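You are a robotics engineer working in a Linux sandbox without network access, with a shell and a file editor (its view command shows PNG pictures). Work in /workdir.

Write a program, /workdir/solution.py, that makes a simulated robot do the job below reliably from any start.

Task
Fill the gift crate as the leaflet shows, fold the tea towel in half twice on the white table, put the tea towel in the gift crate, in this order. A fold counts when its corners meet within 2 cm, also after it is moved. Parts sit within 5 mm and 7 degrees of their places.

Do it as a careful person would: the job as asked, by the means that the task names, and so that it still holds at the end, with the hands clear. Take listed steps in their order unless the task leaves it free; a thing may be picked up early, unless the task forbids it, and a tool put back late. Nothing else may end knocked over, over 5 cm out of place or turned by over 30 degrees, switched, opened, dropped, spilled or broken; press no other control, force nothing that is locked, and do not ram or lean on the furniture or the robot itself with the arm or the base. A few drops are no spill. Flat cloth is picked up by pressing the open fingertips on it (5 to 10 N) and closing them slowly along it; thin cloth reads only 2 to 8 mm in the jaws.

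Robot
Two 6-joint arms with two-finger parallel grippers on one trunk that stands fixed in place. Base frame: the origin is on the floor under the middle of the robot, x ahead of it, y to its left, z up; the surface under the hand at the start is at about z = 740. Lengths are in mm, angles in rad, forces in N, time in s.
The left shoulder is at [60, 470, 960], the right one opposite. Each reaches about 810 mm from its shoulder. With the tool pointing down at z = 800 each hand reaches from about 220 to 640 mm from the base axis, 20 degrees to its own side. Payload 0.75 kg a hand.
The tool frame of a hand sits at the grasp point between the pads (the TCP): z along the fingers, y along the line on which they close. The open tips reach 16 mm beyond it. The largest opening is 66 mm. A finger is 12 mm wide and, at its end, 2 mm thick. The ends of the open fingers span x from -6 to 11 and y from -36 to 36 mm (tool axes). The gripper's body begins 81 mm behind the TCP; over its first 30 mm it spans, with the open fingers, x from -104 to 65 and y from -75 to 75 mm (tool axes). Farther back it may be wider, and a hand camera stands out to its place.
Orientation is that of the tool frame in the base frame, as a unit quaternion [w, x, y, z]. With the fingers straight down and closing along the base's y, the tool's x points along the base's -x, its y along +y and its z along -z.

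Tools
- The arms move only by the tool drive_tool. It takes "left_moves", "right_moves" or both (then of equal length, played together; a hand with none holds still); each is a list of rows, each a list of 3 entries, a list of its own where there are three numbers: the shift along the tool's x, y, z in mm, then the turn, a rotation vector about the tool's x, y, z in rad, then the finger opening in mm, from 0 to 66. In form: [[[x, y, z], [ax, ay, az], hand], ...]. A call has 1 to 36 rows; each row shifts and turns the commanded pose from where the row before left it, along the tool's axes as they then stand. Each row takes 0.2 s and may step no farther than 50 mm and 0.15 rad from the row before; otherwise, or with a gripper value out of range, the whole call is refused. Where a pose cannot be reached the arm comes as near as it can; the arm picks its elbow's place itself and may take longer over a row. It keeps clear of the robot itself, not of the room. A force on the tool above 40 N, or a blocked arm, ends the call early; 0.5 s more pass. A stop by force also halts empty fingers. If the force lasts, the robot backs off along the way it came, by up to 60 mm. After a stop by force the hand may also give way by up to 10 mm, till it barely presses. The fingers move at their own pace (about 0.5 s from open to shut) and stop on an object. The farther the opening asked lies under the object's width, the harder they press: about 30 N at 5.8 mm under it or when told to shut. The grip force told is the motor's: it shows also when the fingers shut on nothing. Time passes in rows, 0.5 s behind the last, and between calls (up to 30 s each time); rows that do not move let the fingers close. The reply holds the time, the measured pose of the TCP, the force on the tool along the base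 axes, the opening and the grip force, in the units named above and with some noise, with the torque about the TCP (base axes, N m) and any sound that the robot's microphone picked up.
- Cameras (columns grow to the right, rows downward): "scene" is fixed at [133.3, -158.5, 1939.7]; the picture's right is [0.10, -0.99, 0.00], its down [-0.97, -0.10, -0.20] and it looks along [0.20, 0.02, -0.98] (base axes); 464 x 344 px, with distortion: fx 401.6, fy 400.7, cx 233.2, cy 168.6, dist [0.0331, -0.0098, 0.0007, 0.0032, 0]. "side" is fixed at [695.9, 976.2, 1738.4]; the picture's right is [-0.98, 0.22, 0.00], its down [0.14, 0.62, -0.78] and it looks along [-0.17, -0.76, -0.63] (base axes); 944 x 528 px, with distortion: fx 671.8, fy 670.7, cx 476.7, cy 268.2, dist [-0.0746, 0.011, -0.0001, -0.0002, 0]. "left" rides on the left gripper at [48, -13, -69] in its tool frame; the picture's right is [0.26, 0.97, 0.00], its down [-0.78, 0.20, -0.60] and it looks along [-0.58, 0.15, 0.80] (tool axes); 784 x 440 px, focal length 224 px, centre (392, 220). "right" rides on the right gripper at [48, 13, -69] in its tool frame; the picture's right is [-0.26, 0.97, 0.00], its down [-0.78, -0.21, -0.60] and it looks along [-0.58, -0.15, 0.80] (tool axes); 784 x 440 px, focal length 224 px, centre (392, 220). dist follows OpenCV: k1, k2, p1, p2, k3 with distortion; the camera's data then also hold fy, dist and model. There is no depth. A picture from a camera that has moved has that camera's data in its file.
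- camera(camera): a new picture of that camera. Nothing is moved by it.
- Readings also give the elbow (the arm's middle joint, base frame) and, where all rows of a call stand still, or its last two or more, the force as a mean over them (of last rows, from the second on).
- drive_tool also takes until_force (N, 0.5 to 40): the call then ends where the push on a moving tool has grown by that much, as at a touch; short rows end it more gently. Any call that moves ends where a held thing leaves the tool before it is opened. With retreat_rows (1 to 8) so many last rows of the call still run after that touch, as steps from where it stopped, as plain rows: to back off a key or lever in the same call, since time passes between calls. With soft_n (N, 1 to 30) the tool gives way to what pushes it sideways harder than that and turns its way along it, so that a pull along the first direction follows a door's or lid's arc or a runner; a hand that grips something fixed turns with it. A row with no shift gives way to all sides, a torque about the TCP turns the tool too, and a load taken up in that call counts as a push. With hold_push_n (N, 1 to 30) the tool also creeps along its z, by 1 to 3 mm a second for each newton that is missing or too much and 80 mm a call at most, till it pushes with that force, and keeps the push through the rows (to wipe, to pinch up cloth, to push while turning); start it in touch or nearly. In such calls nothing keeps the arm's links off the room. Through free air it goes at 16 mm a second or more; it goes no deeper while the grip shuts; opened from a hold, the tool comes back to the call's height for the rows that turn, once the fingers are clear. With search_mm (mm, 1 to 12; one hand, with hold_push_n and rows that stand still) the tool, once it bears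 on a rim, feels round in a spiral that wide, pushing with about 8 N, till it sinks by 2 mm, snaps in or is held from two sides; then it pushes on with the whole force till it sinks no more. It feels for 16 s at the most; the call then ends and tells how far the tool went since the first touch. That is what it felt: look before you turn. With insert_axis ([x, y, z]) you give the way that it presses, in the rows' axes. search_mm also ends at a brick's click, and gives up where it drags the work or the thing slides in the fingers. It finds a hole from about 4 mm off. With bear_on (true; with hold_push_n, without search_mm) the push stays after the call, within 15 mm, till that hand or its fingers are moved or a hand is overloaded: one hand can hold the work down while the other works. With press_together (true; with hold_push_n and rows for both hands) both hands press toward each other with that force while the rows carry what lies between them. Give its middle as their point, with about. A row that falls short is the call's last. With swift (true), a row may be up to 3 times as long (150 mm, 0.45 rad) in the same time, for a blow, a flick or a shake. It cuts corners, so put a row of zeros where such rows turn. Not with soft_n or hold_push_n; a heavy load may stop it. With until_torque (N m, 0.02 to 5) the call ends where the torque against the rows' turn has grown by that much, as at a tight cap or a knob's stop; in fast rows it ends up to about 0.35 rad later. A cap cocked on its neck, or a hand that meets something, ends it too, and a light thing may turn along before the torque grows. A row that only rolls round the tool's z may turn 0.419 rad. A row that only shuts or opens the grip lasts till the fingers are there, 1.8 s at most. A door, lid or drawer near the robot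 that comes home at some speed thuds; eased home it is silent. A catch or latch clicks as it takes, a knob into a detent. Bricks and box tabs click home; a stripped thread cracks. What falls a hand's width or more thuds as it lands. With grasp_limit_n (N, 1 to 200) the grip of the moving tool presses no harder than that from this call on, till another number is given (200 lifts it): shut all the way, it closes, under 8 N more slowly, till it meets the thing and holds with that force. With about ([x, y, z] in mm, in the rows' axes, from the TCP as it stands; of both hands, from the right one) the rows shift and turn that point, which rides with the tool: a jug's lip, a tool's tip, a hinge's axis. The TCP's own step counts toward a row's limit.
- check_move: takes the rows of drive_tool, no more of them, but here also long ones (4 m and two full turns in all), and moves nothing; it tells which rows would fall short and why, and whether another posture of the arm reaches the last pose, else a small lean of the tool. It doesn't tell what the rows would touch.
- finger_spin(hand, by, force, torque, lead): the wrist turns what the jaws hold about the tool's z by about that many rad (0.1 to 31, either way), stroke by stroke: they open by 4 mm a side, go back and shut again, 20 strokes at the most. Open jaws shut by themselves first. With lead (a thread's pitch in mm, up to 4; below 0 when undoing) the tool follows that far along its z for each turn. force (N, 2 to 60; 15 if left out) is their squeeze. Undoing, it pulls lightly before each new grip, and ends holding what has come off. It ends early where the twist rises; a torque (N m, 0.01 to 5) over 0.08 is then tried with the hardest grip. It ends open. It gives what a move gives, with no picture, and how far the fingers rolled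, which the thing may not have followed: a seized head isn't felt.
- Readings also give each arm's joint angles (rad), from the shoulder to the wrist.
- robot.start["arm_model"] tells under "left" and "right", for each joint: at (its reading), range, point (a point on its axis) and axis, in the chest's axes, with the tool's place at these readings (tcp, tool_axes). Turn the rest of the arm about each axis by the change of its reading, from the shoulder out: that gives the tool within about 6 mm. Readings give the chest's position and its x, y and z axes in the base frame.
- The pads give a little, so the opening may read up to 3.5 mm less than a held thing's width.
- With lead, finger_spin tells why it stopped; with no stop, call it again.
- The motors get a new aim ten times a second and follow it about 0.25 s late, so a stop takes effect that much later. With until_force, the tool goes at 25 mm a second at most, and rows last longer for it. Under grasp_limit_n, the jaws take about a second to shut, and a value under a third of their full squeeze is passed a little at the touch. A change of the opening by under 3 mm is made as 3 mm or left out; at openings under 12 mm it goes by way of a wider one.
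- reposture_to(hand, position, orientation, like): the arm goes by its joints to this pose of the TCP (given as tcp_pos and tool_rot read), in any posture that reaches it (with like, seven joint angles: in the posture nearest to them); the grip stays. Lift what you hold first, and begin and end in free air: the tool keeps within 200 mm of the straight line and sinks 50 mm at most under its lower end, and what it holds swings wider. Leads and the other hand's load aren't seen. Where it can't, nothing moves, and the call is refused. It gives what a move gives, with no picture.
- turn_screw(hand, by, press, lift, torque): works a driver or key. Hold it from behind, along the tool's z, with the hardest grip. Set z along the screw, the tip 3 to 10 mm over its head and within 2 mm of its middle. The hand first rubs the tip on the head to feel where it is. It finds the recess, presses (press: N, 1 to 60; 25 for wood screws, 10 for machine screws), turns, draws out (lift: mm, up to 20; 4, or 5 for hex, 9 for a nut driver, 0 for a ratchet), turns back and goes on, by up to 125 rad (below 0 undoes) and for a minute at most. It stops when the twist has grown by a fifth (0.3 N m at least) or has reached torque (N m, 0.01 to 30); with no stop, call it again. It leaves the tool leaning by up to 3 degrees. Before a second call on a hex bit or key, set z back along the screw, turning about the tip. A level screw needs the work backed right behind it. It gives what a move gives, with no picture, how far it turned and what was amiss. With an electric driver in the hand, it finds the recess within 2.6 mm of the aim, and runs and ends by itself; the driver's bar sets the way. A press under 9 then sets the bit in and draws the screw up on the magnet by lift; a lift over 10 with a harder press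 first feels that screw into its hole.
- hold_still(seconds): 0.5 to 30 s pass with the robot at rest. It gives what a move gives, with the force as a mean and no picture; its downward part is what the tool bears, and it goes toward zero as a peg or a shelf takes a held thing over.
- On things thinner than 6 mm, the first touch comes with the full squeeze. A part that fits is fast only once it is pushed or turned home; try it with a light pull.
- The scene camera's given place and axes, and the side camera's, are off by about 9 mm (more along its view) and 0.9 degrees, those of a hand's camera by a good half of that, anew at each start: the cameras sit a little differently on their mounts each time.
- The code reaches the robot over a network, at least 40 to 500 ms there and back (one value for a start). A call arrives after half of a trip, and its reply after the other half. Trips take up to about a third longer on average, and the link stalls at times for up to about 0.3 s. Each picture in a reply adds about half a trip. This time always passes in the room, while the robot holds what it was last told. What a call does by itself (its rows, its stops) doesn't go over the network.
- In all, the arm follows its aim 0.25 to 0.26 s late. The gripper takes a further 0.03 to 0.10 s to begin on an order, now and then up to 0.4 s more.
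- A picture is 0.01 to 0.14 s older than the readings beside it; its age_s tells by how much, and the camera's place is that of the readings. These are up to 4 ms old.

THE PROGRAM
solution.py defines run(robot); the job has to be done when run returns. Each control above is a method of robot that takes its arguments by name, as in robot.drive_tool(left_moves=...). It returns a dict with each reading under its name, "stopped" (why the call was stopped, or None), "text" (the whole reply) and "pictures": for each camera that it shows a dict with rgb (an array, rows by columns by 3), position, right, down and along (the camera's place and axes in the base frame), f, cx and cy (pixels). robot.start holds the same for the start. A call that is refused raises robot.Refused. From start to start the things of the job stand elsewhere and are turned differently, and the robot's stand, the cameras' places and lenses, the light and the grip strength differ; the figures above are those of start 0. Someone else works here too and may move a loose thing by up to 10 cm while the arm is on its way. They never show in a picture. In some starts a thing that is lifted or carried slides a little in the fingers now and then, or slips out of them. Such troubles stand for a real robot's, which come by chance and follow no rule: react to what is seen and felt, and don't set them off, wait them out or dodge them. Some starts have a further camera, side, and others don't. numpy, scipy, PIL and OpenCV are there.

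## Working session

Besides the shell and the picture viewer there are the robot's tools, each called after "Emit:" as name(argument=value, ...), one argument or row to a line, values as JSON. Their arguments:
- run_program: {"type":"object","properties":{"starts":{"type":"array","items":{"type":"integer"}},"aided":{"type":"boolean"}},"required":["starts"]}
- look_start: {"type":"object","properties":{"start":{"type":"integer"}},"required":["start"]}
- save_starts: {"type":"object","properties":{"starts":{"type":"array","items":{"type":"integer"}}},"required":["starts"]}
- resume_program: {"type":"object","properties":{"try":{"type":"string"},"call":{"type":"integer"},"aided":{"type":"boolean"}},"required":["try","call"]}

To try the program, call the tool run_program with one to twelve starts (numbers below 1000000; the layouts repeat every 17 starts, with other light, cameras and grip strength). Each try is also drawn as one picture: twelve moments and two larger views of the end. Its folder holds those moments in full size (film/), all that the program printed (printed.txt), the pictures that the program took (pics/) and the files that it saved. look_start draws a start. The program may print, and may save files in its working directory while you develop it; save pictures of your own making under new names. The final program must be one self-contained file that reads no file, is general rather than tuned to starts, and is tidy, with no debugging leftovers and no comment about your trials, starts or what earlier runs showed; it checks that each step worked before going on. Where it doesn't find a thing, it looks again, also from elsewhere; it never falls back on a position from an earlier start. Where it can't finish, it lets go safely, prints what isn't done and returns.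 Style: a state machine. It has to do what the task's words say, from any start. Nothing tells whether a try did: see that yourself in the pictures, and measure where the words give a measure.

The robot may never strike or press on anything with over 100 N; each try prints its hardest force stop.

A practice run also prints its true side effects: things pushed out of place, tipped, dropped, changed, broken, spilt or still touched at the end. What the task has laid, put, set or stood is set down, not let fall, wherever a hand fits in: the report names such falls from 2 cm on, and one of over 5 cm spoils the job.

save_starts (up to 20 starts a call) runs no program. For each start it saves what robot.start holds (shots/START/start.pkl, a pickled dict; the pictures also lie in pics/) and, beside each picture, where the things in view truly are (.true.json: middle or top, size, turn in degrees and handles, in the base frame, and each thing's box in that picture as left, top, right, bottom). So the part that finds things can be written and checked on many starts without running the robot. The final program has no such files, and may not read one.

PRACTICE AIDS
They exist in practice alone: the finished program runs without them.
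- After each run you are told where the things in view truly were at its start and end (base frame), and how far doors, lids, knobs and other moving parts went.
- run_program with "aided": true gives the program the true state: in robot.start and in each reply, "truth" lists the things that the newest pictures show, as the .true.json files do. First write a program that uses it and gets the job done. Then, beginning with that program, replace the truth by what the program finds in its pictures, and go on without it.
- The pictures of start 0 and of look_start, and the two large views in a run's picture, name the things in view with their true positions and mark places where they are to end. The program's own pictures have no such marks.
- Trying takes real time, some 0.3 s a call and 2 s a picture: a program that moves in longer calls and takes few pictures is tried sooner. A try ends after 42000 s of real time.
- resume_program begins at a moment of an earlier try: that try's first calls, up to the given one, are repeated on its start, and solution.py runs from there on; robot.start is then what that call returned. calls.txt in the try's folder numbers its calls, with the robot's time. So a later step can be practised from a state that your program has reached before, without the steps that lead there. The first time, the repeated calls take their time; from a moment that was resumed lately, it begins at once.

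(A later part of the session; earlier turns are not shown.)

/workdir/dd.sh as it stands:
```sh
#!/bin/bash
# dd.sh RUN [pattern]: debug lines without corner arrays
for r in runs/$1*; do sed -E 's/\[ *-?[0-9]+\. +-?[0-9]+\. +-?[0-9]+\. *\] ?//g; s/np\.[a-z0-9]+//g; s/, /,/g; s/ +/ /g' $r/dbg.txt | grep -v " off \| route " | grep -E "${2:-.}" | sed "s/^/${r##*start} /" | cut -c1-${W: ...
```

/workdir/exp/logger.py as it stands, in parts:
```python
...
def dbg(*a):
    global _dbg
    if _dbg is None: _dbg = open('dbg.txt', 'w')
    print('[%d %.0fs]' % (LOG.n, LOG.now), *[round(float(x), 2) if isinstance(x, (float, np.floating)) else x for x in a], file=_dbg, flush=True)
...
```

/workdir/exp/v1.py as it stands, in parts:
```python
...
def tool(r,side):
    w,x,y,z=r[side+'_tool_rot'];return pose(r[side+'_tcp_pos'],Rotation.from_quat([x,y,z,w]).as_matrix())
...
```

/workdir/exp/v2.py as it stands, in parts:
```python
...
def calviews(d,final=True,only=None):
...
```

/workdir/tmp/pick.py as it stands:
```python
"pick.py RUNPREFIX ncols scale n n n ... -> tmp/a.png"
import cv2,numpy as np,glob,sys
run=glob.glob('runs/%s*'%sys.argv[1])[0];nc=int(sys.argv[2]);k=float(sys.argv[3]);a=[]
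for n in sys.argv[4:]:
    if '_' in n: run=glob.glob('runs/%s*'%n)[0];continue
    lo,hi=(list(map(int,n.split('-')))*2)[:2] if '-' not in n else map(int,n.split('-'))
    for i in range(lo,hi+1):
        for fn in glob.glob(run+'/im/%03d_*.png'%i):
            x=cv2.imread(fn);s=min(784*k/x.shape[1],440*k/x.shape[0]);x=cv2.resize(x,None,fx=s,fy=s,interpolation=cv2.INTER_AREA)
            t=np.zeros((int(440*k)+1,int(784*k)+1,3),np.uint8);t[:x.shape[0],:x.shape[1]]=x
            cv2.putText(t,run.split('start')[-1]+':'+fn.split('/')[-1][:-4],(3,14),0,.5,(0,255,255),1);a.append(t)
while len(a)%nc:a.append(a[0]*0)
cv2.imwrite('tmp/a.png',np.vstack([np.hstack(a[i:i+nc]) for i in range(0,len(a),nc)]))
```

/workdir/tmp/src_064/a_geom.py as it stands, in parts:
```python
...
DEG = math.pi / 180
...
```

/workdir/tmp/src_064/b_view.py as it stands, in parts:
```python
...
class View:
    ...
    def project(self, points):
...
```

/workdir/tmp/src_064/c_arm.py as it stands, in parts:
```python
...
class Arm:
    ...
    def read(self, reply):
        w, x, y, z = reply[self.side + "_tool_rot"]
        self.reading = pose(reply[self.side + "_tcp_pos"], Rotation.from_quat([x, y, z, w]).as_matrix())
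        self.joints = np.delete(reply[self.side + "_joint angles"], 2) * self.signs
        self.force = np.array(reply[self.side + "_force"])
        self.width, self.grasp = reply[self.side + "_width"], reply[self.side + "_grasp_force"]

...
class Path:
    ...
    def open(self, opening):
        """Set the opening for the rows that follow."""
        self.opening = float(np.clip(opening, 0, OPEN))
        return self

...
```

```bash
cd /workdir; for s in 423 430 432 416 428; do W=170 ./dd.sh 064_start$s 'TOW |\] IN |STOWED |brink|CHECK2' | grep -v '==' | cut -c1-170;  done; python tmp/pick.py 064_start432 4 0.6 486-514
```

```text
423 [698 1218s] CHECK2 0.09 5 4.3 5 true (-10,-1,2) (-9,2,3) (-4,-6,3) (-5,2,16) L2 (-1,-3,1) L3 (-6,5,1) L4 (-5,-3,14) max 15
423 [709 1247s] CHECK2 0.1 6 4.3 6 true (-5,7,2) (-3,10,4) (2,1,4) (2,8,16) L2 (3,-2,2) L3 (-5,-7,2) L4 (2,-7,14) max 15
423 [713 1255s] brink -2.01
423 [722 1271s] TOW L2 (2,0,1) L3 (-6,-5,1) L4 (1,-5,8) max 9
423 [724 1273s] TOW L2 (2,0,2) L3 (-6,-4,1) L4 (2,-4,9) max 11
423 [726 1276s] TOW L2 (2,0,2) L3 (-6,-5,1) L4 (3,-4,9) max 12
423 [728 1278s] TOW L2 (3,-1,2) L3 (-8,-4,2) L4 (5,-4,15) max 18
423 [730 1283s] IN L2 (4,-2,3) L3 (-8,-13,4) L4 (5,-21,16) max 26
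423 [736 1292s] STOWED L2 (2,-1,2) L3 (-10,-12,3) L4 (3,-20,16) max 25
423 [740 1297s] CHECK2 0.26 16 16.2 12 true (-15,6,9) (-14,8,11) (-4,-6,12) (5,6,25) L2 (2,-1,2) L3 (-10,-12,3) L4 (3,-20,16) max 25
423 [740 1297s] TROUBLE CHECK_STOWED the corners do not meet [('check_stowed',3374),('check_stowed',3159),('check_stack',3088)]
423 [1230 2207s] CHECK2 0.23 5 5.2 8 true (-13,10,3) (-10,2,3) (0,-5,3) (-5,0,16) L2 (-4,8,0) L3 (-14,14,0) L4 (-9,9,13) max 19
430 [583 770s] CHECK2 0.1 8 3.7 6 true (9,-5,1) (6,-6,3) (5,-2,7) (3,2,15) L2 (3,1,2) L3 (4,-3,6) L4 (7,-6,14) max 16
430 [594 795s] CHECK2 0.12 6 2.8 3 true (9,-7,1) (5,-8,3) (4,-3,7) (5,-2,17) L2 (-1,4,2) L3 (4,5,6) L4 (5,4,16) max 17
430 [598 802s] brink -5.0
430 [608 817s] TOW L2 (1,4,1) L3 (6,6,5) L4 (6,1,13) max 14
430 [610 819s] TOW L2 (0,4,2) L3 (5,4,5) L4 (4,-2,11) max 11
430 [612 821s] TOW L2 (1,4,2) L3 (5,5,5) L4 (5,-2,12) max 13
430 [614 823s] TOW L2 (-1,4,1) L3 (3,6,6) L4 (6,0,12) max 13
430 [616 827s] IN L2 (0,0,7) L3 (5,1,9) L4 (10,-9,12) max 18
430 [622 833s] STOWED L2 (0,3,2) L3 (5,2,10) L4 (11,-9,17) max 22
430 [626 838s] CHECK2 0.2 8 9.1 9 true (-2,-12,7) (-5,-12,9) (-4,-7,17) (7,-1,24) L2 (0,3,2) L3 (5,2,10) L4 (11,-9,17) max 22
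430 [626 838s] TROUBLE CHECK_STOWED the corners do not meet [('check_stowed',3374),('check_stowed',3159),('check_stack',3088)]
430 [987 1406s] CHECK2 0.13 28 34.4 10 true (-22,-13,3) (-25,-10,6) (-22,-9,8) (-28,-1,18) L2 (3,-3,3) L3 (0,-4,5) L4 (6,-12,15) max 20
430 [1265 1845s] CHECK2 0.09 2 0.3 4 true (2,5,3) (5,0,5) (4,-2,10) (2,1,15) L2 (-3,5,2) L3 (-2,7,7) L4 (0,4,12) max 12
430 [1276 1870s] CHECK2 0.08 2 0.6 4 true (2,3,3) (4,-3,4) (3,-5,10) (2,-1,14) L2 (-6,-2,1) L3 (-8,0,7) L4 (-4,0,11) max 11
430 [1280 1878s] brink -4.4
430 [1289 1891s] TOW L2 (-6,-1,1) L3 (-8,1,7) L4 (-4,-2,11) max 11
430 [1291 1892s] TOW L2 (-6,0,1) L3 (-7,3,7) L4 (-4,0,10) max 10
430 [1293 1894s] TOW L2 (-6,0,2) L3 (-7,2,7) L4 (-3,0,10) max 10
430 [1295 1897s] TOW L2 (-6,-3,1) L3 (-8,-1,7) L4 (-4,-2,9) max 10
430 [1297 1901s] IN L2 (-5,-4,-1) L3 (-5,-5,10) L4 (-3,-11,10) max 15
430 [1303 1908s] STOWED L2 (-5,-4,0) L3 (-5,-5,11) L4 (-3,-12,10) max 15
430 [1307 1912s] CHECK2 0.13 7 6.8 6 true (-5,4,13) (-2,-1,13) (-1,-2,24) (6,-1,23) L2 (-5,-4,0) L3 (-5,-5,11) L4 (-3,-12,10) max 15
432 [471 669s] CHECK2 0.1 2 0.6 4 true (-2,5,1) (-2,2,3) (-1,2,8) (-6,6,13) L2 (0,3,2) L3 (-1,3,7) L4 (4,0,12) max 12
432 [482 694s] CHECK2 0.11 1 -0.1 3 true (5,10,1) (4,8,3) (5,7,8) (3,9,11) L2 (-2,1,2) L3 (-3,0,7) L4 (-1,2,10) max 10
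432 [486 700s] brink -3.68
432 [496 714s] TOW L2 (-3,1,2) L3 (-4,0,6) L4 (-4,1,8) max 9
432 [498 716s] TOW L2 (-2,-1,2) L3 (-4,-1,3) L4 (-1,1,5) max 5
432 [500 718s] TOW L2 (-3,0,2) L3 (-4,0,3) L4 (-1,1,5) max 5
432 [502 720s] TOW L2 (-2,-1,2) L3 (-14,6,8) L4 (-17,6,16) max 24
432 [504 725s] IN L2 (-17,-17,-3) L3 (-19,-6,1) L4 (-18,-10,2) max 24
432 [510 731s] STOWED L2 (-17,-18,-2) L3 (-19,-7,3) L4 (-18,-11,4) max 24
432 [514 736s] CHECK2 0.11 3 5.3 6 true (-8,25,9) (9,7,7) (-2,5,12) (2,6,13) L2 (-17,-18,-2) L3 (-19,-7,3) L4 (-18,-11,4) max 24
432 [514 736s] TROUBLE CHECK_STOWED again [('check_stowed',3378)]
416 [621 859s] CHECK2 0.08 9 5.8 7 true (0,4,1) (7,-10,4) (0,-9,5) (3,-1,12) L2 (-10,12,3) L3 (-3,12,4) L4 (-4,4,11) max 15
416 [632 882s] CHECK2 0.08 12 6.2 6 true (1,4,1) (7,-10,4) (2,-7,6) (4,0,13) L2 (-2,15,3) L3 (3,11,5) L4 (-1,5,12) max 15
416 [636 888s] brink -5.26
416 [646 902s] TOW L2 (-3,15,2) L3 (2,12,3) L4 (-5,10,10) max 15
416 [648 904s] TOW L2 (-3,15,1) L3 (3,12,2) L4 (-4,11,10) max 15
416 [650 906s] TOW L2 (-3,15,1) L3 (3,12,2) L4 (-4,11,10) max 15
416 [652 908s] TOW L2 (0,15,1) L3 (6,12,1) L4 (0,13,8) max 15
416 [654 912s] IN L2 (2,-1,2) L3 (10,-4,6) L4 (1,-1,12) max 12
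416 [660 919s] STOWED L2 (2,-1,2) L3 (10,-3,5) L4 (1,-1,12) max 12
416 [664 923s] CHECK2 0.1 6 9.2 8 true (-1,0,9) (-3,0,11) (-11,1,14) (-2,0,21) L2 (2,-1,2) L3 (10,-3,5) L4 (1,-1,12) max 12
416 [664 923s] TROUBLE CHECK_STOWED the corners do not meet [('check_stowed',3374),('check_stowed',3159),('check_stack',3088)]
416 [912 1318s] CHECK2 0.1 14 12.2 11 true (-14,18,2) (-10,3,3) (-4,-2,1) (4,-2,15) L2 (-9,12,1) L3 (-17,14,-1) L4 (-24,11,13) max 29
428 [870 1297s] CHECK2 0.08 1 1.0 3 true (4,-2,2) (2,-1,6) (62,58,6) (-2,1,7) L2 (2,-1,4) L3 (-49,-67,4) L4 (6,-2,5) max 85
428 [881 1322s] CHECK2 0.11 1 -0.1 2 true (6,0,2) (4,3,8) (63,60,5) (2,3,10) L2 (3,2,6) L3 (58,-59,3) L4 (3,4,8) max 83
428 [885 1329s] brink -3.0
428 [894 1343s] TOW L2 (1,4,6) L3 (74,-27,10) L4 (3,4,7) max 79
428 [896 1344s] TOW L2 (0,6,6) L3 (75,-5,21) L4 (1,6,8) max 78
428 [898 1346s] TOW L2 (0,6,6) L3 (75,-8,21) L4 (2,6,8) max 78
428 [900 1348s] TOW L2 (2,6,8) L3 (68,-32,23) L4 (3,6,10) max 78
428 [902 1352s] IN L2 (0,3,7) L3 (69,-42,3) L4 (2,0,10) max 82
428 [908 1359s] STOWED L2 (0,3,5) L3 (72,-37,2) L4 (2,0,6) max 82
428 [912 1364s] CHECK2 0.16 3 5.7 2 true (1,-2,8) (-2,-1,13) (51,61,10) (1,0,14) L2 (0,3,5) L3 (72,-37,2) L4 (2,0,6) max 82
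428 [912 1364s] TROUBLE CHECK_STOWED again [('check_stowed',3378)]
```

View /workdir/tmp/a.png

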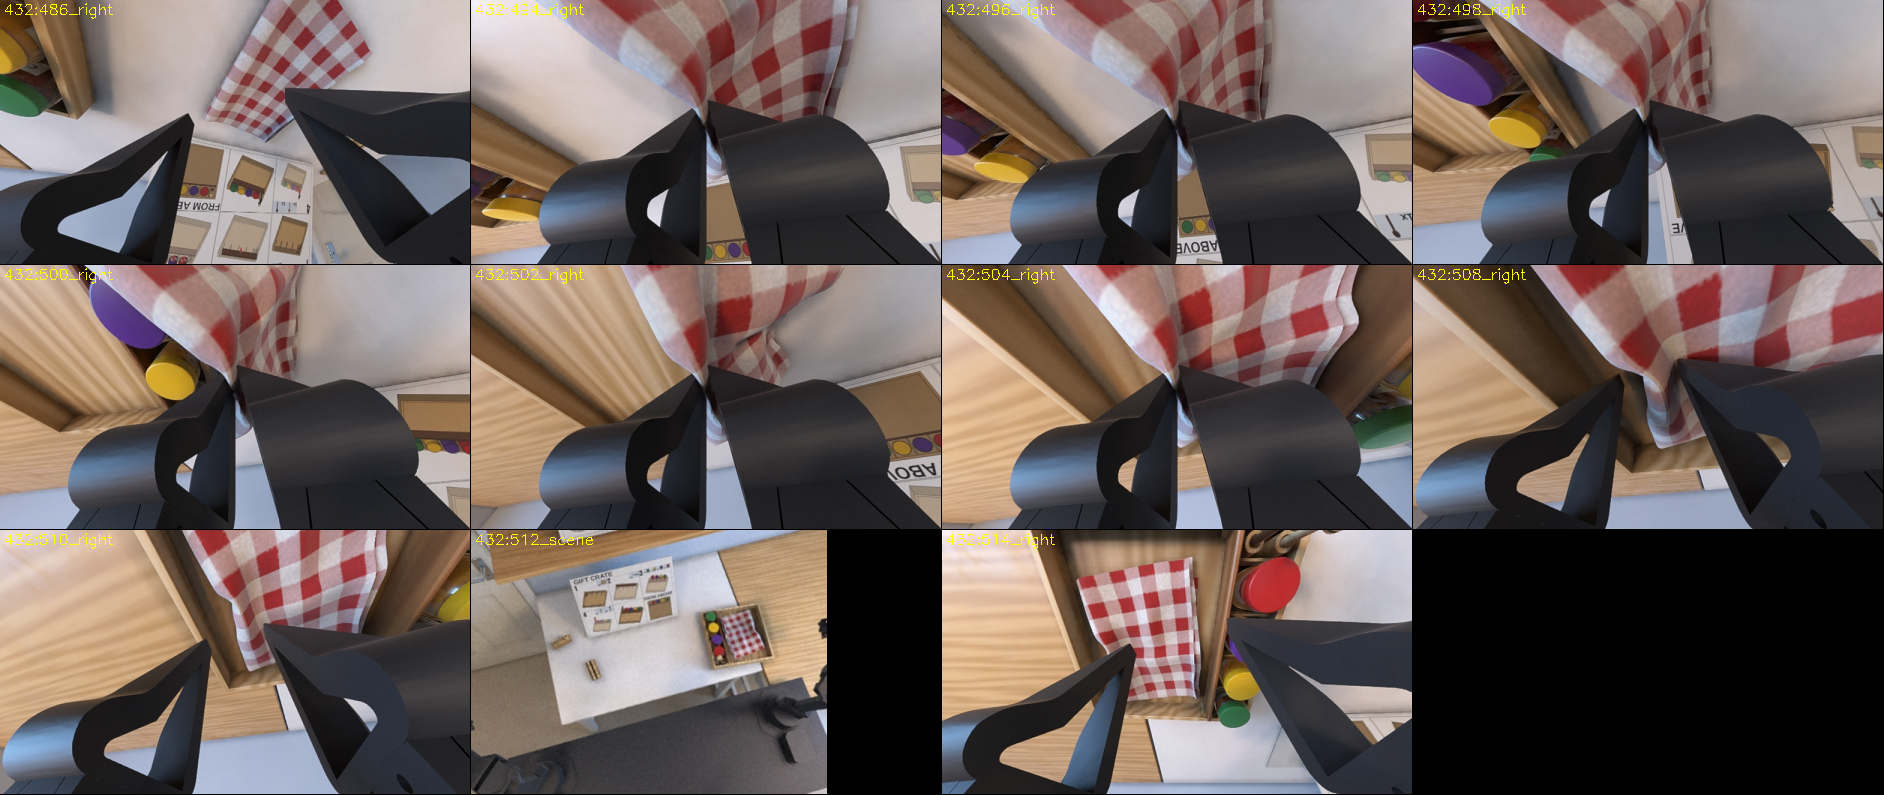

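```bash
cd /workdir; python tmp/pick.py 064_start425 3 0.8 553 990 064_start430 987 064_start419 680 064_start431 995 064_start426 891; grep -E '^\[(55[0-3]|98[7-9]|990) ' runs/064_start425/dbg.txt | grep -E 'corner|FOLDED' | cut -c1-200; cat tmp/so.py | head -60; cat tmp/c2d.py
```

```text
[551 995s] FOLDED [147. 218.] [488.   0. 751.] [491.  -2. 741.] [487.  -4. 746.] [489.   0. 748.] L2 (-4, -2, 5) L3 (-2, 2, 7) L4 (-3, 2, 10) max 10
[553 999s]   corner left False [499. -33.] -161 14 true [-12.  29.   6.]
[553 999s] REJECT the corners do not meet L2 (-4, -2, 5) L3 (-2, 2, 7) L4 (-3, 2, 10) max 10
[553 999s] TROUBLE CHECK_SECOND the corners do not meet [('check_second', 3092), ('check_stack', 3088), ('demand', 2601)]
[988 1860s] FOLDED [147. 217.] [481.  -5. 744.] [486. -17. 744.] [491. -15. 744.] [482.  -6. 751.] L2 (-5, -2, 0) L3 (-10, 10, 0) L4 (-9, 9, 7) max 14
[990 1864s]   corner left False [499. -44.] -163 12 true [-13.  27.   4.]
[990 1864s] REJECT the corners do not meet L2 (-5, -2, 0) L3 (-10, 10, 0) L4 (-9, 9, 7) max 14
[990 1864s] TROUBLE CHECK_SECOND the corners do not meet [('check_second', 3092), ('check_stack', 3088), ('demand', 2601)]
exec(open('exp/v2.py').read())
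P=pickle.load(open('tmp/c2.pkl','rb'))
def mkview(p):
    v=View(p['pic'],p['T']);v.hidden=np.unpackbits(p['hidden'])[:v.hidden.size].reshape(v.hidden.shape)*255;return v
class B(Bench):
    def __init__(s): pass
    def things(s): return []
b=B(); F=Folder.__new__(Folder); F.bench=b

dbg=lambda *a:0; own=lambda:np.zeros((4,3))
rows=[]
for p in P:
    v=mkview(p); v.arm=None; place=p['place']; height=18 if p['crate'] else 12
    corner = Corner(apply(place, (-TOWEL_WIDTH / 4, -TOWEL_LENGTH / 4, 0)), place[:3, :3] @ unit((1, 1, 0)))
    outline = F.corner_in(v, corner, 45, height - 4)[0]._replace(inward=corner.inward)
    doubt, top = checked_corner(v, outline._replace(tip=outline.tip + 10 * corner.inward), p['stripes'] + STRIPE, height, 18)
    fr=level(top.tip,heading(top.inward)-math.pi/4)
    pts=apply(inv(fr),b.towel_points(v,near(fr,90),1.0,TABLE+height-4))
    so=[-np.percentile(pts[abs(pts[:,i]-38)<22][:,1-i],0.5) if (abs(pts[:,i]-38)<22).sum()>10 else 99 for i in (0,1)]
    so2=[-np.percentile(pts[abs(pts[:,i]-15)<20][:,1-i],0.5) if (abs(pts[:,i]-15)<20).sum()>10 else 99 for i in (0,1)]
    C=p['C']+(3,-2,0); m=np.linalg.norm(C[:,None]-C[None],axis=-1).max()
    L=apply(inv(fr),C).round().astype(int)
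    rows.append((m,p['run'],p['n'],p['crate'],doubt,norm(top.tip-outline.tip),so,so2,L,outline.blunt))
for m,run,n,cr,d,o,so,so2,L,bl in sorted(rows,key=lambda r:r[0]):
    print('%3d %s %4d %s d%.2f o%3d so %3d %3d so2 %3d %3d bl%2d'%(m,run,n,'C' if cr else 't',d,o,*so,*so2,bl),*['(%d,%d,%d)'%tuple(l) for l in L])
exec(open('exp/v2.py').read())
import re
out=[]
for d in sorted(glob.glob('runs/061_*')+glob.glob('runs/063_*')):
    txt=open(d+'/dbg.txt').read(); cps=pickle.load(open(d+'/cp.pkl','rb'))
    ms=list(re.finditer(r'\[(\d+) \S+\] CHECK2',txt))
    if not ms: continue
    V=calviews(d[5:],final=False,only=[int(m[1]) for m in ms])
    for m in ms:
        n=int(m[1]); v=V[n]; cp=cps[max(k for k in cps if k<=n)]; f=cp['folder']
        o=[int(x) for x in re.findall(r'F1 order (\d) (\d) (\d) (\d)',txt[:m.start()])[-1]]
        C=np.array(v.truth['tea towel']['own_corners'])
        if len(C)<4: continue
        out.append(dict(run=d[5:8]+'_'+d[-3:],n=n,pic=v.picture,T=v.T,hidden=np.packbits(v.hidden>0),place=f['place'],stripes=f['stripes'],C=C[o],crate=v.cam=='right',ref=f['corners'][0][0],cr=cp['crate']))
pickle.dump(out,open('tmp/c2.pkl','wb')); print(len(out))
```

View /workdir/tmp/a.png

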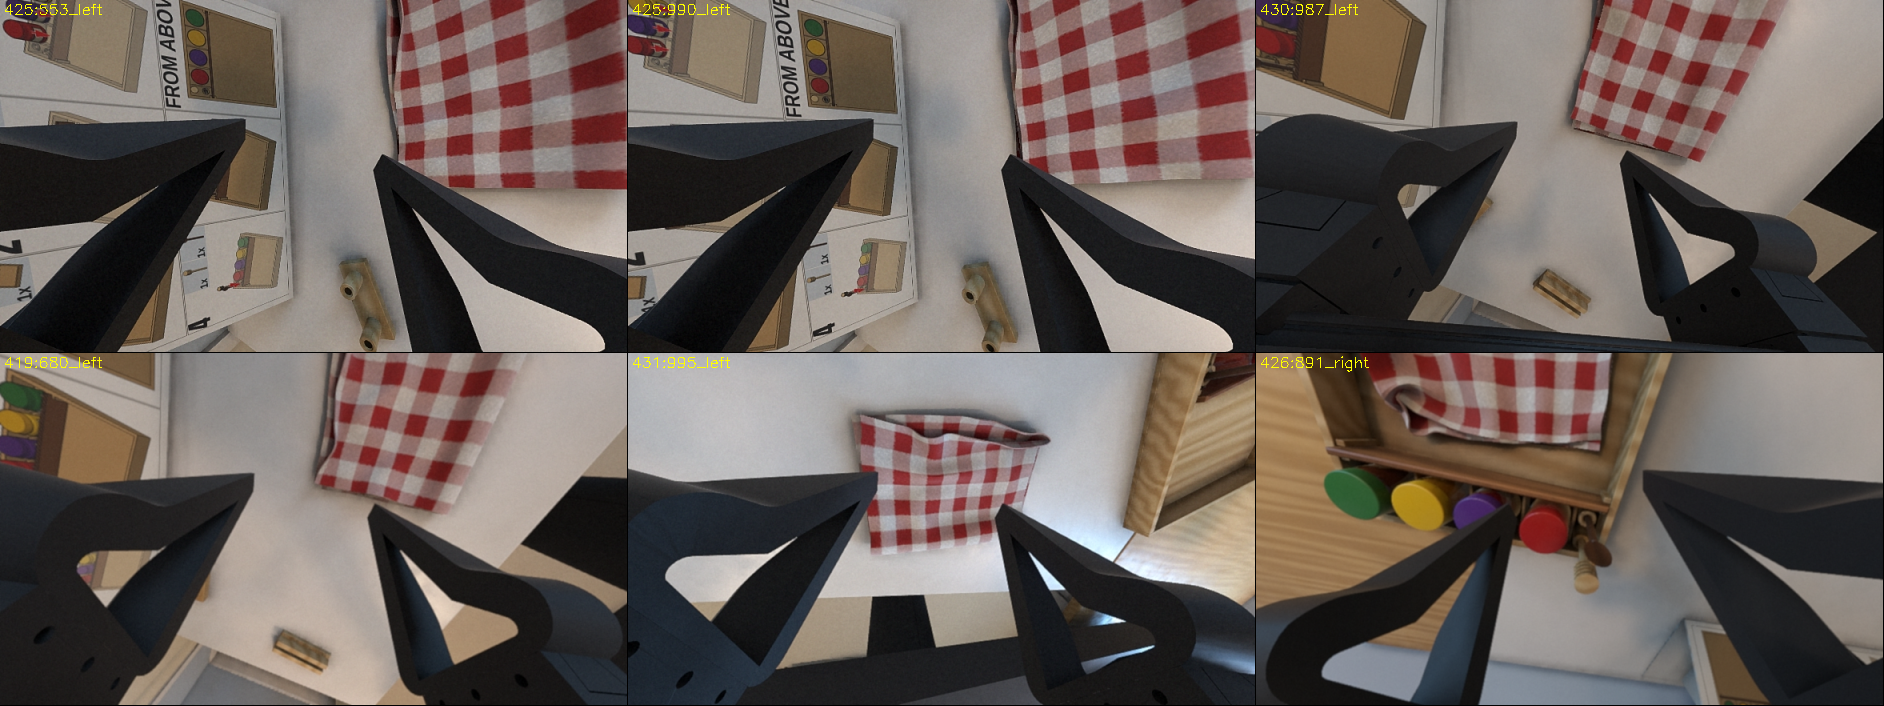

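```bash
cd /workdir; cat src/g_bench.py; grep -n "def overhead" -A32 src/*.py | cut -d- -f3- | cut -c1-200
```

```text
# --------------------------------------------------------------------------
# The bench: what stands where, and moving and looking among it
# --------------------------------------------------------------------------

WORK_AREA, CELL = ((190, -680), (810, 520)), 3.0
FLOOR = floor_plan(*WORK_AREA, CELL, TABLE)


def near(T, reach):
    return T[:2, 3] - reach, T[:2, 3] + reach


def at_floor(grid, points):
    """The values under points of a grid that is laid out like FLOOR."""
    return sample(grid, (np.asarray(points) - FLOOR[0, 0])[:, 1::-1] / CELL)


def standing(T, z=TABLE):
    return level(at_height(T[:3, 3], z), heading(T[:3, 0]))


def table_edges(view):
    """Where the white table ends toward the robot, and on the left."""
    light = np.nan_to_num(view.read(view.shades.min(-1), FLOOR), nan=-3)
    x, y = FLOOR[:, 0, 0], FLOOR[0, :, 1]
    along_x = np.percentile(light[:, abs(y) < 330], 70, axis=1)
    along_y = np.percentile(light[abs(x - 460) < 150], 70, axis=0)
    rise, fall = (ndimage.gaussian_filter1d(np.exp(profile), 2, order=1) for profile in (along_x, along_y))
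    return x[(rise * (x < 340)).argmax()], y[(fall * (y > 250)).argmin()]


class Bench(Rig):
    def __init__(self, robot):
        super().__init__(robot)
        self.parts = leaflet_parts()
        self.marks = {}  # model: landmark, for the things that stand still
        self.fixtures = {}  # model: pose, for the holder, the leaflet and the block
        self.heap = []  # the room that the crumpled towel takes up, as an obstacle
        self.edges = None  # the table's near x and its left y

    @property
    def crate(self):
        return self.marks[CRATE].pose

    def other(self, arm):
        return self.left if arm is self.right else self.right

    def nearest(self, point):
        return self.left if point[1] > 0 else self.right

    def resting(self, model, T):
        """The pose near T in which a thing stands or lies on the table or the crate's floor; T if it leans on something."""
        middle = model.middle
        ground = TABLE + Crate.FLOOR * (abs(apply(inv(self.crate) @ T, middle)[:2]).max() < Crate.INNER)
        flat = level(at_height(apply(T, middle), ground), heading(T[:3, 2]) + math.pi / 2) @ model.lying
        for still in (standing(T, ground), flat):
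            if still[:3, 2] @ T[:3, 2] > 0.98 and norm(apply(still, middle) - apply(T, middle)) < 7:
                return still
        return T

    def forget(self, part):
        """The part, with its stand, no longer serves as a landmark."""
        self.marks = {model: mark for model, mark in self.marks.items() if part.model not in model.members}

    def jostle(self):
        """All that stands loose in the crate has to be checked again."""
        for part in self.parts:
            part.checked &= part.model is DIVIDER

    def load(self, arm):
        return next((part for part in self.parts if part.arm is arm), None)

    def things(self, without=None):
        """The rigid things on the table, each with its pose."""
        found = list(self.fixtures.items())
        parts = [part for part in self.parts if part is not without]
        found += [(part.model, part.pose) for part in parts if part.pose is not None and not part.packed]
        if CRATE in self.marks:
            found += [(CRATE, self.crate)] + [(part.model, self.crate @ part.home) for part in parts if part.packed]
        return found

    def obstacles(self, without=None):
        return [(ROOM, pose(-5 * UP))] + self.things(without)

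    def surroundings(self, arm):
        """All that an arm has to pass: the obstacles, the towel, and the other arm with its load."""
        other = self.other(arm)
        found, load = self.obstacles() + [(hand(round(other.width)), other.pose)], self.load(other)
        found += [(Solid(other.parts()[-2]), pose())] + self.heap
        return found + ([] if load is None else [(load.model, other.pose @ load.in_hand)])

    def free_space(self, things):
        """For each point of FLOOR, how far it is from these things and from the table's edges."""
        free = ((FLOOR[..., 0] > self.edges[0]) & (FLOOR[..., 1] < self.edges[1])).astype(np.uint8)
        for solid, T in things:
            cells = (apply(T, solid.points) - FLOOR[0, 0])[:, 1::-1] / CELL
            cv2.fillConvexPoly(free, cv2.convexHull(cells.round().astype(np.int32)), 0)
        return ndimage.distance_transform_edt(free) * CELL

    def way(self, arm, T, opening=None):
        return route(arm, T, arm.opening if opening is None else opening, self.load(arm), self.surroundings(arm))

    def go(self, arm, T, opening=None):
        self.move(self.way(arm, T, opening))

    def aside(self, arm):
        """The way to a place where the arm covers nothing; with a load it stays over the table."""
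        place = (280, 690 * arm.outward, 990) if self.load(arm) is None else (360, 435 * arm.outward - 135, 920)
        return self.way(arm, pose(place, downward(0.3 * arm.outward)))

    def park(self):
        self.move(*map(self.aside, self.arms))

    def make_way(self, arm, T, reach):
        if norm(arm.pose[:3, 3] - T[:3, 3]) < reach:
            self.move(self.aside(arm))

    def squeeze(self, arm, opening):
        self.move(Path(arm).open(opening).wait(1))

    def withdraw(self, arm, d, step=12.0):
        """Go straight by d, as far as that is in reach."""
        self.move(Path(arm).line(reachable(arm, arm.goal, d), step))

    def peek(self, arm, point, distance, yaw=0.0, lean=0.25):
        self.go(arm, gaze(arm, point, distance, yaw, lean), OPEN)
        return self.look(arm)

    def mark(self, model, view, fit):
        self.marks[model] = self.survey.landmark(fit.pose)
        self.sighted(view, self.marks[model], fit)

    def recognise(self, view, model, shift=4.0, turn=0.015):
        """Look for a standing thing where it was, and learn from it. Tells whether it shows there."""
        pivot = None if view.arm is None else pose(view.arm.pose[:3, 3])
        fit = model.fit(view, self.marks[model].pose, shift, turn, pivot)
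        seen = fit.merit > 0.5 and fit.used.mean() > (0.15 if model is CRATE else 0.5)
        dbg('  rec', view.arm and view.arm.side, model.colour, len(model.parts), fit.count, fit.merit, g6(fit.x)) if fit.count else 0  # DEV
        if seen:
            self.sighted(view, self.marks[model], fit)
        return seen

    def observe(self, view, first=None):
        """Learn from all the standing things in a view, beginning with one that may be far off."""
        if view.arm is not None and view.arm.width > 50:
            self.seat_camera(view)
        if first is None or self.recognise(view, first, 7.0, 0.035):
            for model in [model for model in self.marks if model is not first]:
                self.recognise(view, model)

    def views(self, last=None):
        """Views to look for a thing in, each with its area: where it was last, then from above, then from all around."""
        if last is not None:
            yield self.peek(self.nearest(last[:3, 3]), at_height(last[:3, 3], TABLE), 330), near(last, 150)
        self.park()
        yield self.look(), WORK_AREA
        spots = [vec(x, y, TABLE) for x in (620, 380) for y in (330, 110, -110, -330, -550)]
        for spot in spots if last is None else sorted(spots, key=lambda spot: norm(spot - last[:3, 3])):
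            seeker = self.nearest(spot)
            self.move(self.aside(self.other(seeker)))
            yield self.peek(seeker, spot, 380), near(pose(spot), 230)

    def search(self, find):
        """The first view that shows a thing, and the fit in it."""
        for view, area in self.views():
            fit = find(view, *area)
            dbg('  search', view.arm and view.arm.side, fit and fit.merit, fit and fit.pose[:3, 3])  # DEV
            if fit is not None:
                return view, fit
        raise Trouble("it is nowhere to be seen")

    def acquire(self, arm, model, find, distance):
        """First sight of a landmark by a hand whose camera may still be off by some degrees."""
        place = self.marks[model].pose
        for yaw, lean in ((0, 0.1), (0.5, 0.3), (-0.5, 0.3)):
            view = self.peek(arm, place[:3, 3], distance, yaw, lean)
            rough = find(view, *near(place, 90))
            guesses = [place]
            if rough is not None:
                turn = wrap(heading(rough.pose[:3, 0]) - heading(place[:3, 0]), math.pi / 2)
                guesses.append(level(rough.pose[:3, 3], heading(place[:3, 0]) + turn))
            fit = max((model.fit(view, guess, shift, 0.05, pose(pivot[:3, 3])) for guess in guesses
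                       for shift, pivot in ((18, arm.pose), (10, guess))), key=lambda fit: fit.merit)
            dbg('  acquire', arm.side, rough and rough.merit, fit.count, fit.merit, g6(fit.x))  # DEV
            if fit.merit > 0.45 and fit.used.mean() > 0.4:
                return view, fit
        raise Trouble("the hand's camera does not show it")

    def locate_crate(self):
        """Find the crate and which way it faces, and calibrate the right arm on it."""
        def weigh(view, fit):
            pivot = None if view.arm is None else pose(view.arm.pose[:3, 3])
            first = fit.pose @ QUARTERS[-round(heading((inv(mark.first) @ fit.pose)[:3, 0]) / (math.pi / 2))]
            fits = [CRATE.fit(view, first @ turn, 2, 0.008, pivot) for turn in QUARTERS]
            best = max(fits, key=lambda fit: fit.merit)
            dbg('  crate', fit.count, [round(f.merit, 2) for f in fits], g6(fit.x))  # DEV
            if best.merit > 0.5:
                self.sighted(view, mark, best)
            merits[:] += [fit.merit for fit in fits]
            mark.turn = QUARTERS[merits.argmax()]
        self.marks.pop(CRATE, None)
        view, fit = self.search(find_crate)
        mark, merits = self.survey.landmark(fit.pose), np.zeros(4)
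        self.marks[CRATE] = mark
        weigh(view, fit)
        weigh(*self.acquire(self.right, CRATE, find_crate, 330))
        for distance, yaw, lean in ((280, 0.7, 0.5), (250, 1.6, 0.1), (250, -0.6, -0.1), (220, -1.5, 0.5)):
            view = self.peek(self.right, self.crate[:3, 3], distance, yaw, lean)
            self.seat_camera(view)
            weigh(view, CRATE.fit(view, self.crate, 7, 0.035, pose(self.right.pose[:3, 3])))

    def follow_crate(self):
        """See from above whether the crate has been moved."""
        self.park()
        view, before = self.masked(self.look()), self.crate
        fit = find_crate(view, *near(before, 130))
        if fit is not None:
            turned = min((fit.pose @ turn for turn in QUARTERS), key=lambda T: norm(gap(before, T)[3:]))
            dbg('  follow', g6(gap(before, turned)))  # DEV
            if norm(gap(before, turned) * (1, 1, 0, 0, 0, 150)) > 8:
                self.mark(CRATE, view, CRATE.fit(view, standing(turned), (4, 4, 1), 0.012))

    def place_of(self, part):
        return self.crate @ part.home if part.packed else part.arm.pose @ part.in_hand

    def masked(self, view, without=None, models=()):
        """The view with the things of some models hidden, and the packed or held parts but one, unless behind a utensil."""
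        def distance(part):
            return norm((self.place_of(part)[:3, 3] - view.eye)[:2])
        view, depth = copy.copy(view), distance(without) + 5 if without and without.name in IN_HOLDER else math.inf
        placed = [apply(T, piece) for model, T in self.things() if model in models for piece in model.parts]
        for part in self.parts:
            if part is not without and (part.packed or part.arm is not None) and distance(part) < depth:
                placed += [apply(self.place_of(part), piece) for piece in part.model.parts]
        view.hidden = view.hidden | view.cover(placed, 1 if models else 3)
        return view

    def towel_pixels(self, view):
        """The largest patches of red checks in a view, as a mask."""
        jars = view.cover([apply(T, model.points) for model, T in self.things() if model in JARS.values()], 3)
        red = (view.shades @ vec(1, -1.8, 0.8) > 0.11) & (view.shades[..., 0] > -1.9) & (view.hidden | jars == 0)
        labels, count = ndimage.label(red, np.ones((3, 3)))
        sizes = np.r_[0, np.bincount(labels.ravel())[1:]]
        return (ndimage.binary_fill_holes((sizes > max(150, sizes.max() / 6))[labels]) > view.hidden).astype(np.uint8)

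    def on_towel(self, view, points):
        return sample(255 * self.towel_pixels(view), view.project(points)) > 127

    def towel_points(self, view, area=WORK_AREA, cell=CELL, z=TABLE + 2):
        """The points of a level grid that the towel covers."""
        plan = floor_plan(*area, cell, z)
        return plan[self.on_towel(view, plan)]

    def look_at_crate(self, arm):
        """A view of the crate, in which it lies exactly where it is thought to stand. Follows it if it has slid."""
        view = self.look(arm)
        bare = self.masked(view)
        fit = CRATE.fit(bare, self.crate, (4, 4, 2), 0.012, pose(arm.pose[:3, 3]))
        dbg('  crate', arm.side, fit.count, fit.merit, g6(fit.x))  # DEV
        if fit.count >= 15 and fit.score > 0.38:
            if arm is self.right and (norm(fit.x[:2]) > 2.5 or abs(fit.x[5]) > 0.012):
                self.mark(CRATE, bare, fit)
            else:
                self.sighted(bare, self.marks[CRATE], fit)
            view.T = bare.T if arm is self.right else self.crate @ inv(fit.pose) @ bare.T
        elif fit.count >= 15 and arm is self.right:
            raise Trouble("the crate is not where it was")
        return view

    def check_load(self, part, *views):
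        """Make sure that the hand still holds the part, and measure how: in free air, or in some views of the crate."""
        arm, grip, options = part.arm, part.grip.tool @ PADS, []
        if not part.grip.fits(arm.width):
            raise Trouble("it is not in the fingers")
        masked = [self.masked(view, part) for view in views or [self.look(arm)]]
        for held, trust in [(part.in_hand, 0)] + [(part.carried, 0.04)] * bool(views):
            slip = gap(PADS, held @ grip) * (1, 0, 1, 0, 1, 0)  # it can move only in the plane of the pads
            belief = Belief(arm.pose @ nudged(PADS, slip) @ inv(grip), (2.5, 0.6, 2.5), (0.015, 0.05, 0.015), arm.pose @ PADS)
            merits = []
            for view in masked + masked[:-1]:
                fit = part.model.refit(view, belief, self.crate if views else None)
                dbg('  load', view.arm.side, part.name, arm.width, fit.count, fit.merit, g6(fit.x), 'err', err(part, fit.pose), rel_err(self, part, fit.pose))  # DEV
                merits.append(fit.merit)
                if fit.merit > 0.35 + 0.35 * ramp(norm(fit.x[3:]), 0.06, 0.14):
                    belief = fit
            options.append((1 - np.mean(merits[-2:]) - trust, belief.pose))
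        part.in_hand = inv(arm.pose) @ cheapest(options)[1]
src/f_plan.py:203:def overhead(arm, point, height):
    """A pose from which the hand's camera looks straight down on a point, with the fingers out of the way."""
    options, way = [], heading(point - arm.shoulder)
    for yaw, lean in itertools.product(np.arange(-6, 7) * 0.4, np.arange(-0.3, 0.8, 0.1)):
        R = downward(way + yaw, lean, way)
        T = pose(point + height * UP - R @ arm.camera[:3, 3], R)
        options.append((arm.strain(T) + 30 * (R[2, 0] - 0.24) ** 2 + 3 * R[2, 1] ** 2, T))
    cost, T = cheapest(options)
    return T if cost < 9 else gaze(arm, point, height)


def gaze(arm, point, distance, yaw=0.0, lean=0.25):
    """A pose from which the hand's camera sees a point past the fingers; yaw counts from the arm's own way."""
    options, way = [], heading(point - arm.shoulder)
    for more_lean, less_yaw in itertools.product((0, 0.15, -0.15, 0.3, 0.45, 0.6, 0.75), (1, 0.5, 0)):
        R = downward(way + yaw * less_yaw, lean + more_lean)
        T = pose(point - R @ (vec(48, 0, -69) + distance * unit((-0.2, 0, 1))), R)
        options.append((arm.strain(T) + 3 * abs(more_lean) + 2 * (1 - less_yaw) + 9 * ramp(T[2, 3], 880, 840), T))
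    cost, T = cheapest(options)
    return T if cost < 9 or distance > 700 else gaze(arm, point, distance + 60, yaw, lean)
```

```bash
cd /workdir; cat > tmp/ov.py <<'E'
exec(open('exp/v2.py').read())
import re
for d in sorted(glob.glob('runs/064_*')):
    txt=open(d+'/dbg.txt').read()
    ms=list(re.finditer(r'\[(\d+) \S+\] CHECK2',txt))
    V=calviews(d[5:],final=False,only=[int(m[1]) for m in ms])
    for m in ms:
        v=V[int(m[1])];C=np.array(v.truth['tea towel']['own_corners']);c=C[C[:,2].argmax()]+(3,-2,0)
        R=v.tool[:3,:3]
        print(d[-3:],m[1],v.cam,'corner',c.round(),'eye-c',(v.eye-c).round(),'px',v.project(c).round(),'R20 %.2f R21 %.2f'%(R[2,0],R[2,1]),'lean',round(math.acos(-R[2,2])/DEG))
E
python tmp/ov.py; grep -n "def strain" -B2 -A28 src/c_arm.py
```

```text
416 621 left corner [490.  81. 752.] eye-c [-15. -27. 187.] px [391. 161.] R20 0.23 R21 -0.19 lean 18
416 632 left corner [541.  52. 753.] eye-c [-28. -19. 189.] px [390. 166.] R20 0.30 R21 -0.26 lean 23
416 664 right corner [ 491. -302.  761.] eye-c [-20. -15. 187.] px [419. 137.] R20 0.17 R21 0.01 lean 10
416 912 left corner [472.  96. 755.] eye-c [  4. -35. 189.] px [411. 177.] R20 0.23 R21 -0.20 lean 18
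417 758 left corner [505.  81. 760.] eye-c [-22. -27. 178.] px [383. 159.] R20 0.23 R21 -0.20 lean 17
417 789 right corner [ 491. -246.  761.] eye-c [ -1. -22. 184.] px [432. 121.] R20 0.23 R21 -0.22 lean 18
417 1167 left corner [497. 104. 753.] eye-c [-23. -30. 193.] px [277.  60.] R20 0.24 R21 0.21 lean 19
417 1198 right corner [ 490. -239.  758.] eye-c [  5. -28. 190.] px [429. 132.] R20 0.23 R21 -0.22 lean 18
419 680 left corner [507.  87. 754.] eye-c [-21. -26. 199.] px [391. 159.] R20 0.24 R21 -0.21 lean 19
419 1109 left corner [511.  69. 753.] eye-c [-25. -15. 195.] px [388. 146.] R20 0.24 R21 -0.20 lean 18
419 1140 right corner [ 509. -271.  764.] eye-c [ -9. -16. 183.] px [434. 106.] R20 0.22 R21 -0.22 lean 18
421 576 left corner [495. 142. 760.] eye-c [-21. -18. 175.] px [387. 142.] R20 0.21 R21 -0.20 lean 17
421 1104 left corner [497. 146. 758.] eye-c [-25. -23. 190.] px [382. 151.] R20 0.23 R21 -0.20 lean 18
421 1135 right corner [ 410. -193.  763.] eye-c [  1. -22. 183.] px [427. 116.] R20 0.17 R21 0.01 lean 10
423 698 left corner [493.  85. 756.] eye-c [-19. -27. 191.] px [277.  69.] R20 0.24 R21 0.21 lean 19
423 709 left corner [337.  27. 756.] eye-c [ 18. -13. 189.] px [306. 138.] R20 0.24 R21 0.22 lean 19
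423 740 right corner [ 373. -387.  765.] eye-c [ 18.   3. 176.] px [399.  77.] R20 0.19 R21 0.00 lean 11
423 1230 left corner [492.  93. 756.] eye-c [-22. -28. 196.] px [276.  62.] R20 0.23 R21 0.22 lean 19
425 553 left corner [491.  -2. 751.] eye-c [-17. -32. 202.] px [502. 235.] R20 0.28 R21 -0.60 lean 42
425 990 left corner [485.  -8. 751.] eye-c [-20. -33. 199.] px [498. 234.] R20 0.27 R21 -0.60 lean 41
426 860 left corner [496.  89. 749.] eye-c [-17. -31. 201.] px [393. 166.] R20 0.24 R21 -0.20 lean 18
426 891 right corner [ 461. -269.  757.] eye-c [-13. -20. 188.] px [424. 129.] R20 0.18 R21 0.01 lean 10
428 870 left corner [502.  91. 747.] eye-c [-27. -30. 200.] px [381. 161.] R20 0.23 R21 -0.21 lean 18
428 881 left corner [354.  48. 750.] eye-c [ 14. -31. 202.] px [280. 129.] R20 0.23 R21 0.21 lean 18
428 912 right corner [ 376. -306.  754.] eye-c [ 41.  15. 191.] px [392.  32.] R20 0.17 R21 0.01 lean 10
429 777 left corner [496.  58. 750.] eye-c [-31. -28. 203.] px [382. 158.] R20 0.23 R21 -0.21 lean 18
429 808 right corner [ 496. -271.  757.] eye-c [  3. -21. 189.] px [437. 127.] R20 0.22 R21 -0.21 lean 18
430 583 left corner [492.  72. 755.] eye-c [-21. -26. 197.] px [391. 159.] R20 0.24 R21 -0.21 lean 18
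430 594 left corner [346.  36. 757.] eye-c [ 19. -22. 194.] px [297. 134.] R20 0.23 R21 0.21 lean 18
430 626 right corner [ 304. -292.  764.] eye-c [ 26. -24. 183.] px [443.  77.] R20 0.18 R21 0.01 lean 10
430 987 left corner [490.  73. 758.] eye-c [-22. -14. 194.] px [394. 146.] R20 0.24 R21 -0.21 lean 19
430 1265 left corner [492.  83. 755.] eye-c [-16. -25. 200.] px [397. 160.] R20 0.24 R21 -0.21 lean 18
430 1276 left corner [339.  40. 754.] eye-c [ 26. -28. 203.] px [290. 143.] R20 0.23 R21 0.22 lean 18
430 1307 right corner [ 287. -316.  764.] eye-c [ 47.   2. 175.] px [419.  25.] R20 0.18 R21 0.00 lean 10
431 517 left corner [509. 105. 747.] eye-c [-26. -19. 202.] px [298.  56.] R20 0.22 R21 0.22 lean 18
431 995 left corner [493. 104. 750.] eye-c [-18. -25. 194.] px [288.  63.] R20 0.21 R21 0.21 lean 18
432 471 left corner [500.  44. 753.] eye-c [-25. -28. 198.] px [396. 184.] R20 0.31 R21 -0.26 lean 24
432 482 left corner [363.   9. 751.] eye-c [ 11. -27. 201.] px [434. 173.] R20 0.24 R21 -0.21 lean 19
432 514 right corner [ 347. -401.  753.] eye-c [ 31.  -8. 191.] px [409.  58.] R20 0.18 R21 0.01 lean 10
99-        return self.foot(self.error) @ self.links(q + self.error[:6])[2]
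100-
101:    def strain(self, T):
102-        """How awkward it is to hold the tool at T; infinite where it is out of easy reach."""
103-        spare = self.upper + self.fore - norm(T[:3, 3] - T[:3, 2] * self.length - self.shoulder - self.error[6:9])
104-        if not 8 < spare < 470:
105-            return math.inf
106-        q = self.joints_for(T)
107-        if q[4] < 0.22 or (q < self.limits[:, 0] + 0.04).any() or (q > self.limits[:, 1] - 0.04).any():
108-            return math.inf
109-        return 3 * ramp(spare, 90, 8) ** 2 + 2 * ramp(q[4], 0.7, 0.22) ** 2 + (q[3] / 2) ** 2 + (q[5] / 3) ** 4
110-
111-    def between(self, A, B, step, eased=False):
112-        """Poses after A up to B, about `step` mm apart, with the joints turning evenly and no hump on the way."""
113-        q0, q1 = self.joints_for(A), self.joints_for(B)
114-
115-        def at(s):
116-            T = self.pose_at(q0 + (q1 - q0) * s)
117-            return shifted(T, (A[2, 3] + (B[2, 3] - A[2, 3]) * s - T[2, 3]) * UP)
118-        track = [at(s) for s in np.linspace(0, 1, 7)]
119-        effort = 6 * max(max(norm(g[:3]), 300 * norm(g[3:])) for g in map(gap, track, track[1:]))
120-        pace = np.ones(math.ceil(effort / step + 0.01))
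121-        pace = np.r_[0.4, pace, 0.4] if eased else pace
122-        return [at(s) for s in pace.cumsum() / pace.sum()]
123-
124-    @property
125-    def pose(self):
126-        return self.deviation(self.joints, self.error) @ self.reading
127-
128-    @property
129-    def goal(self):
```

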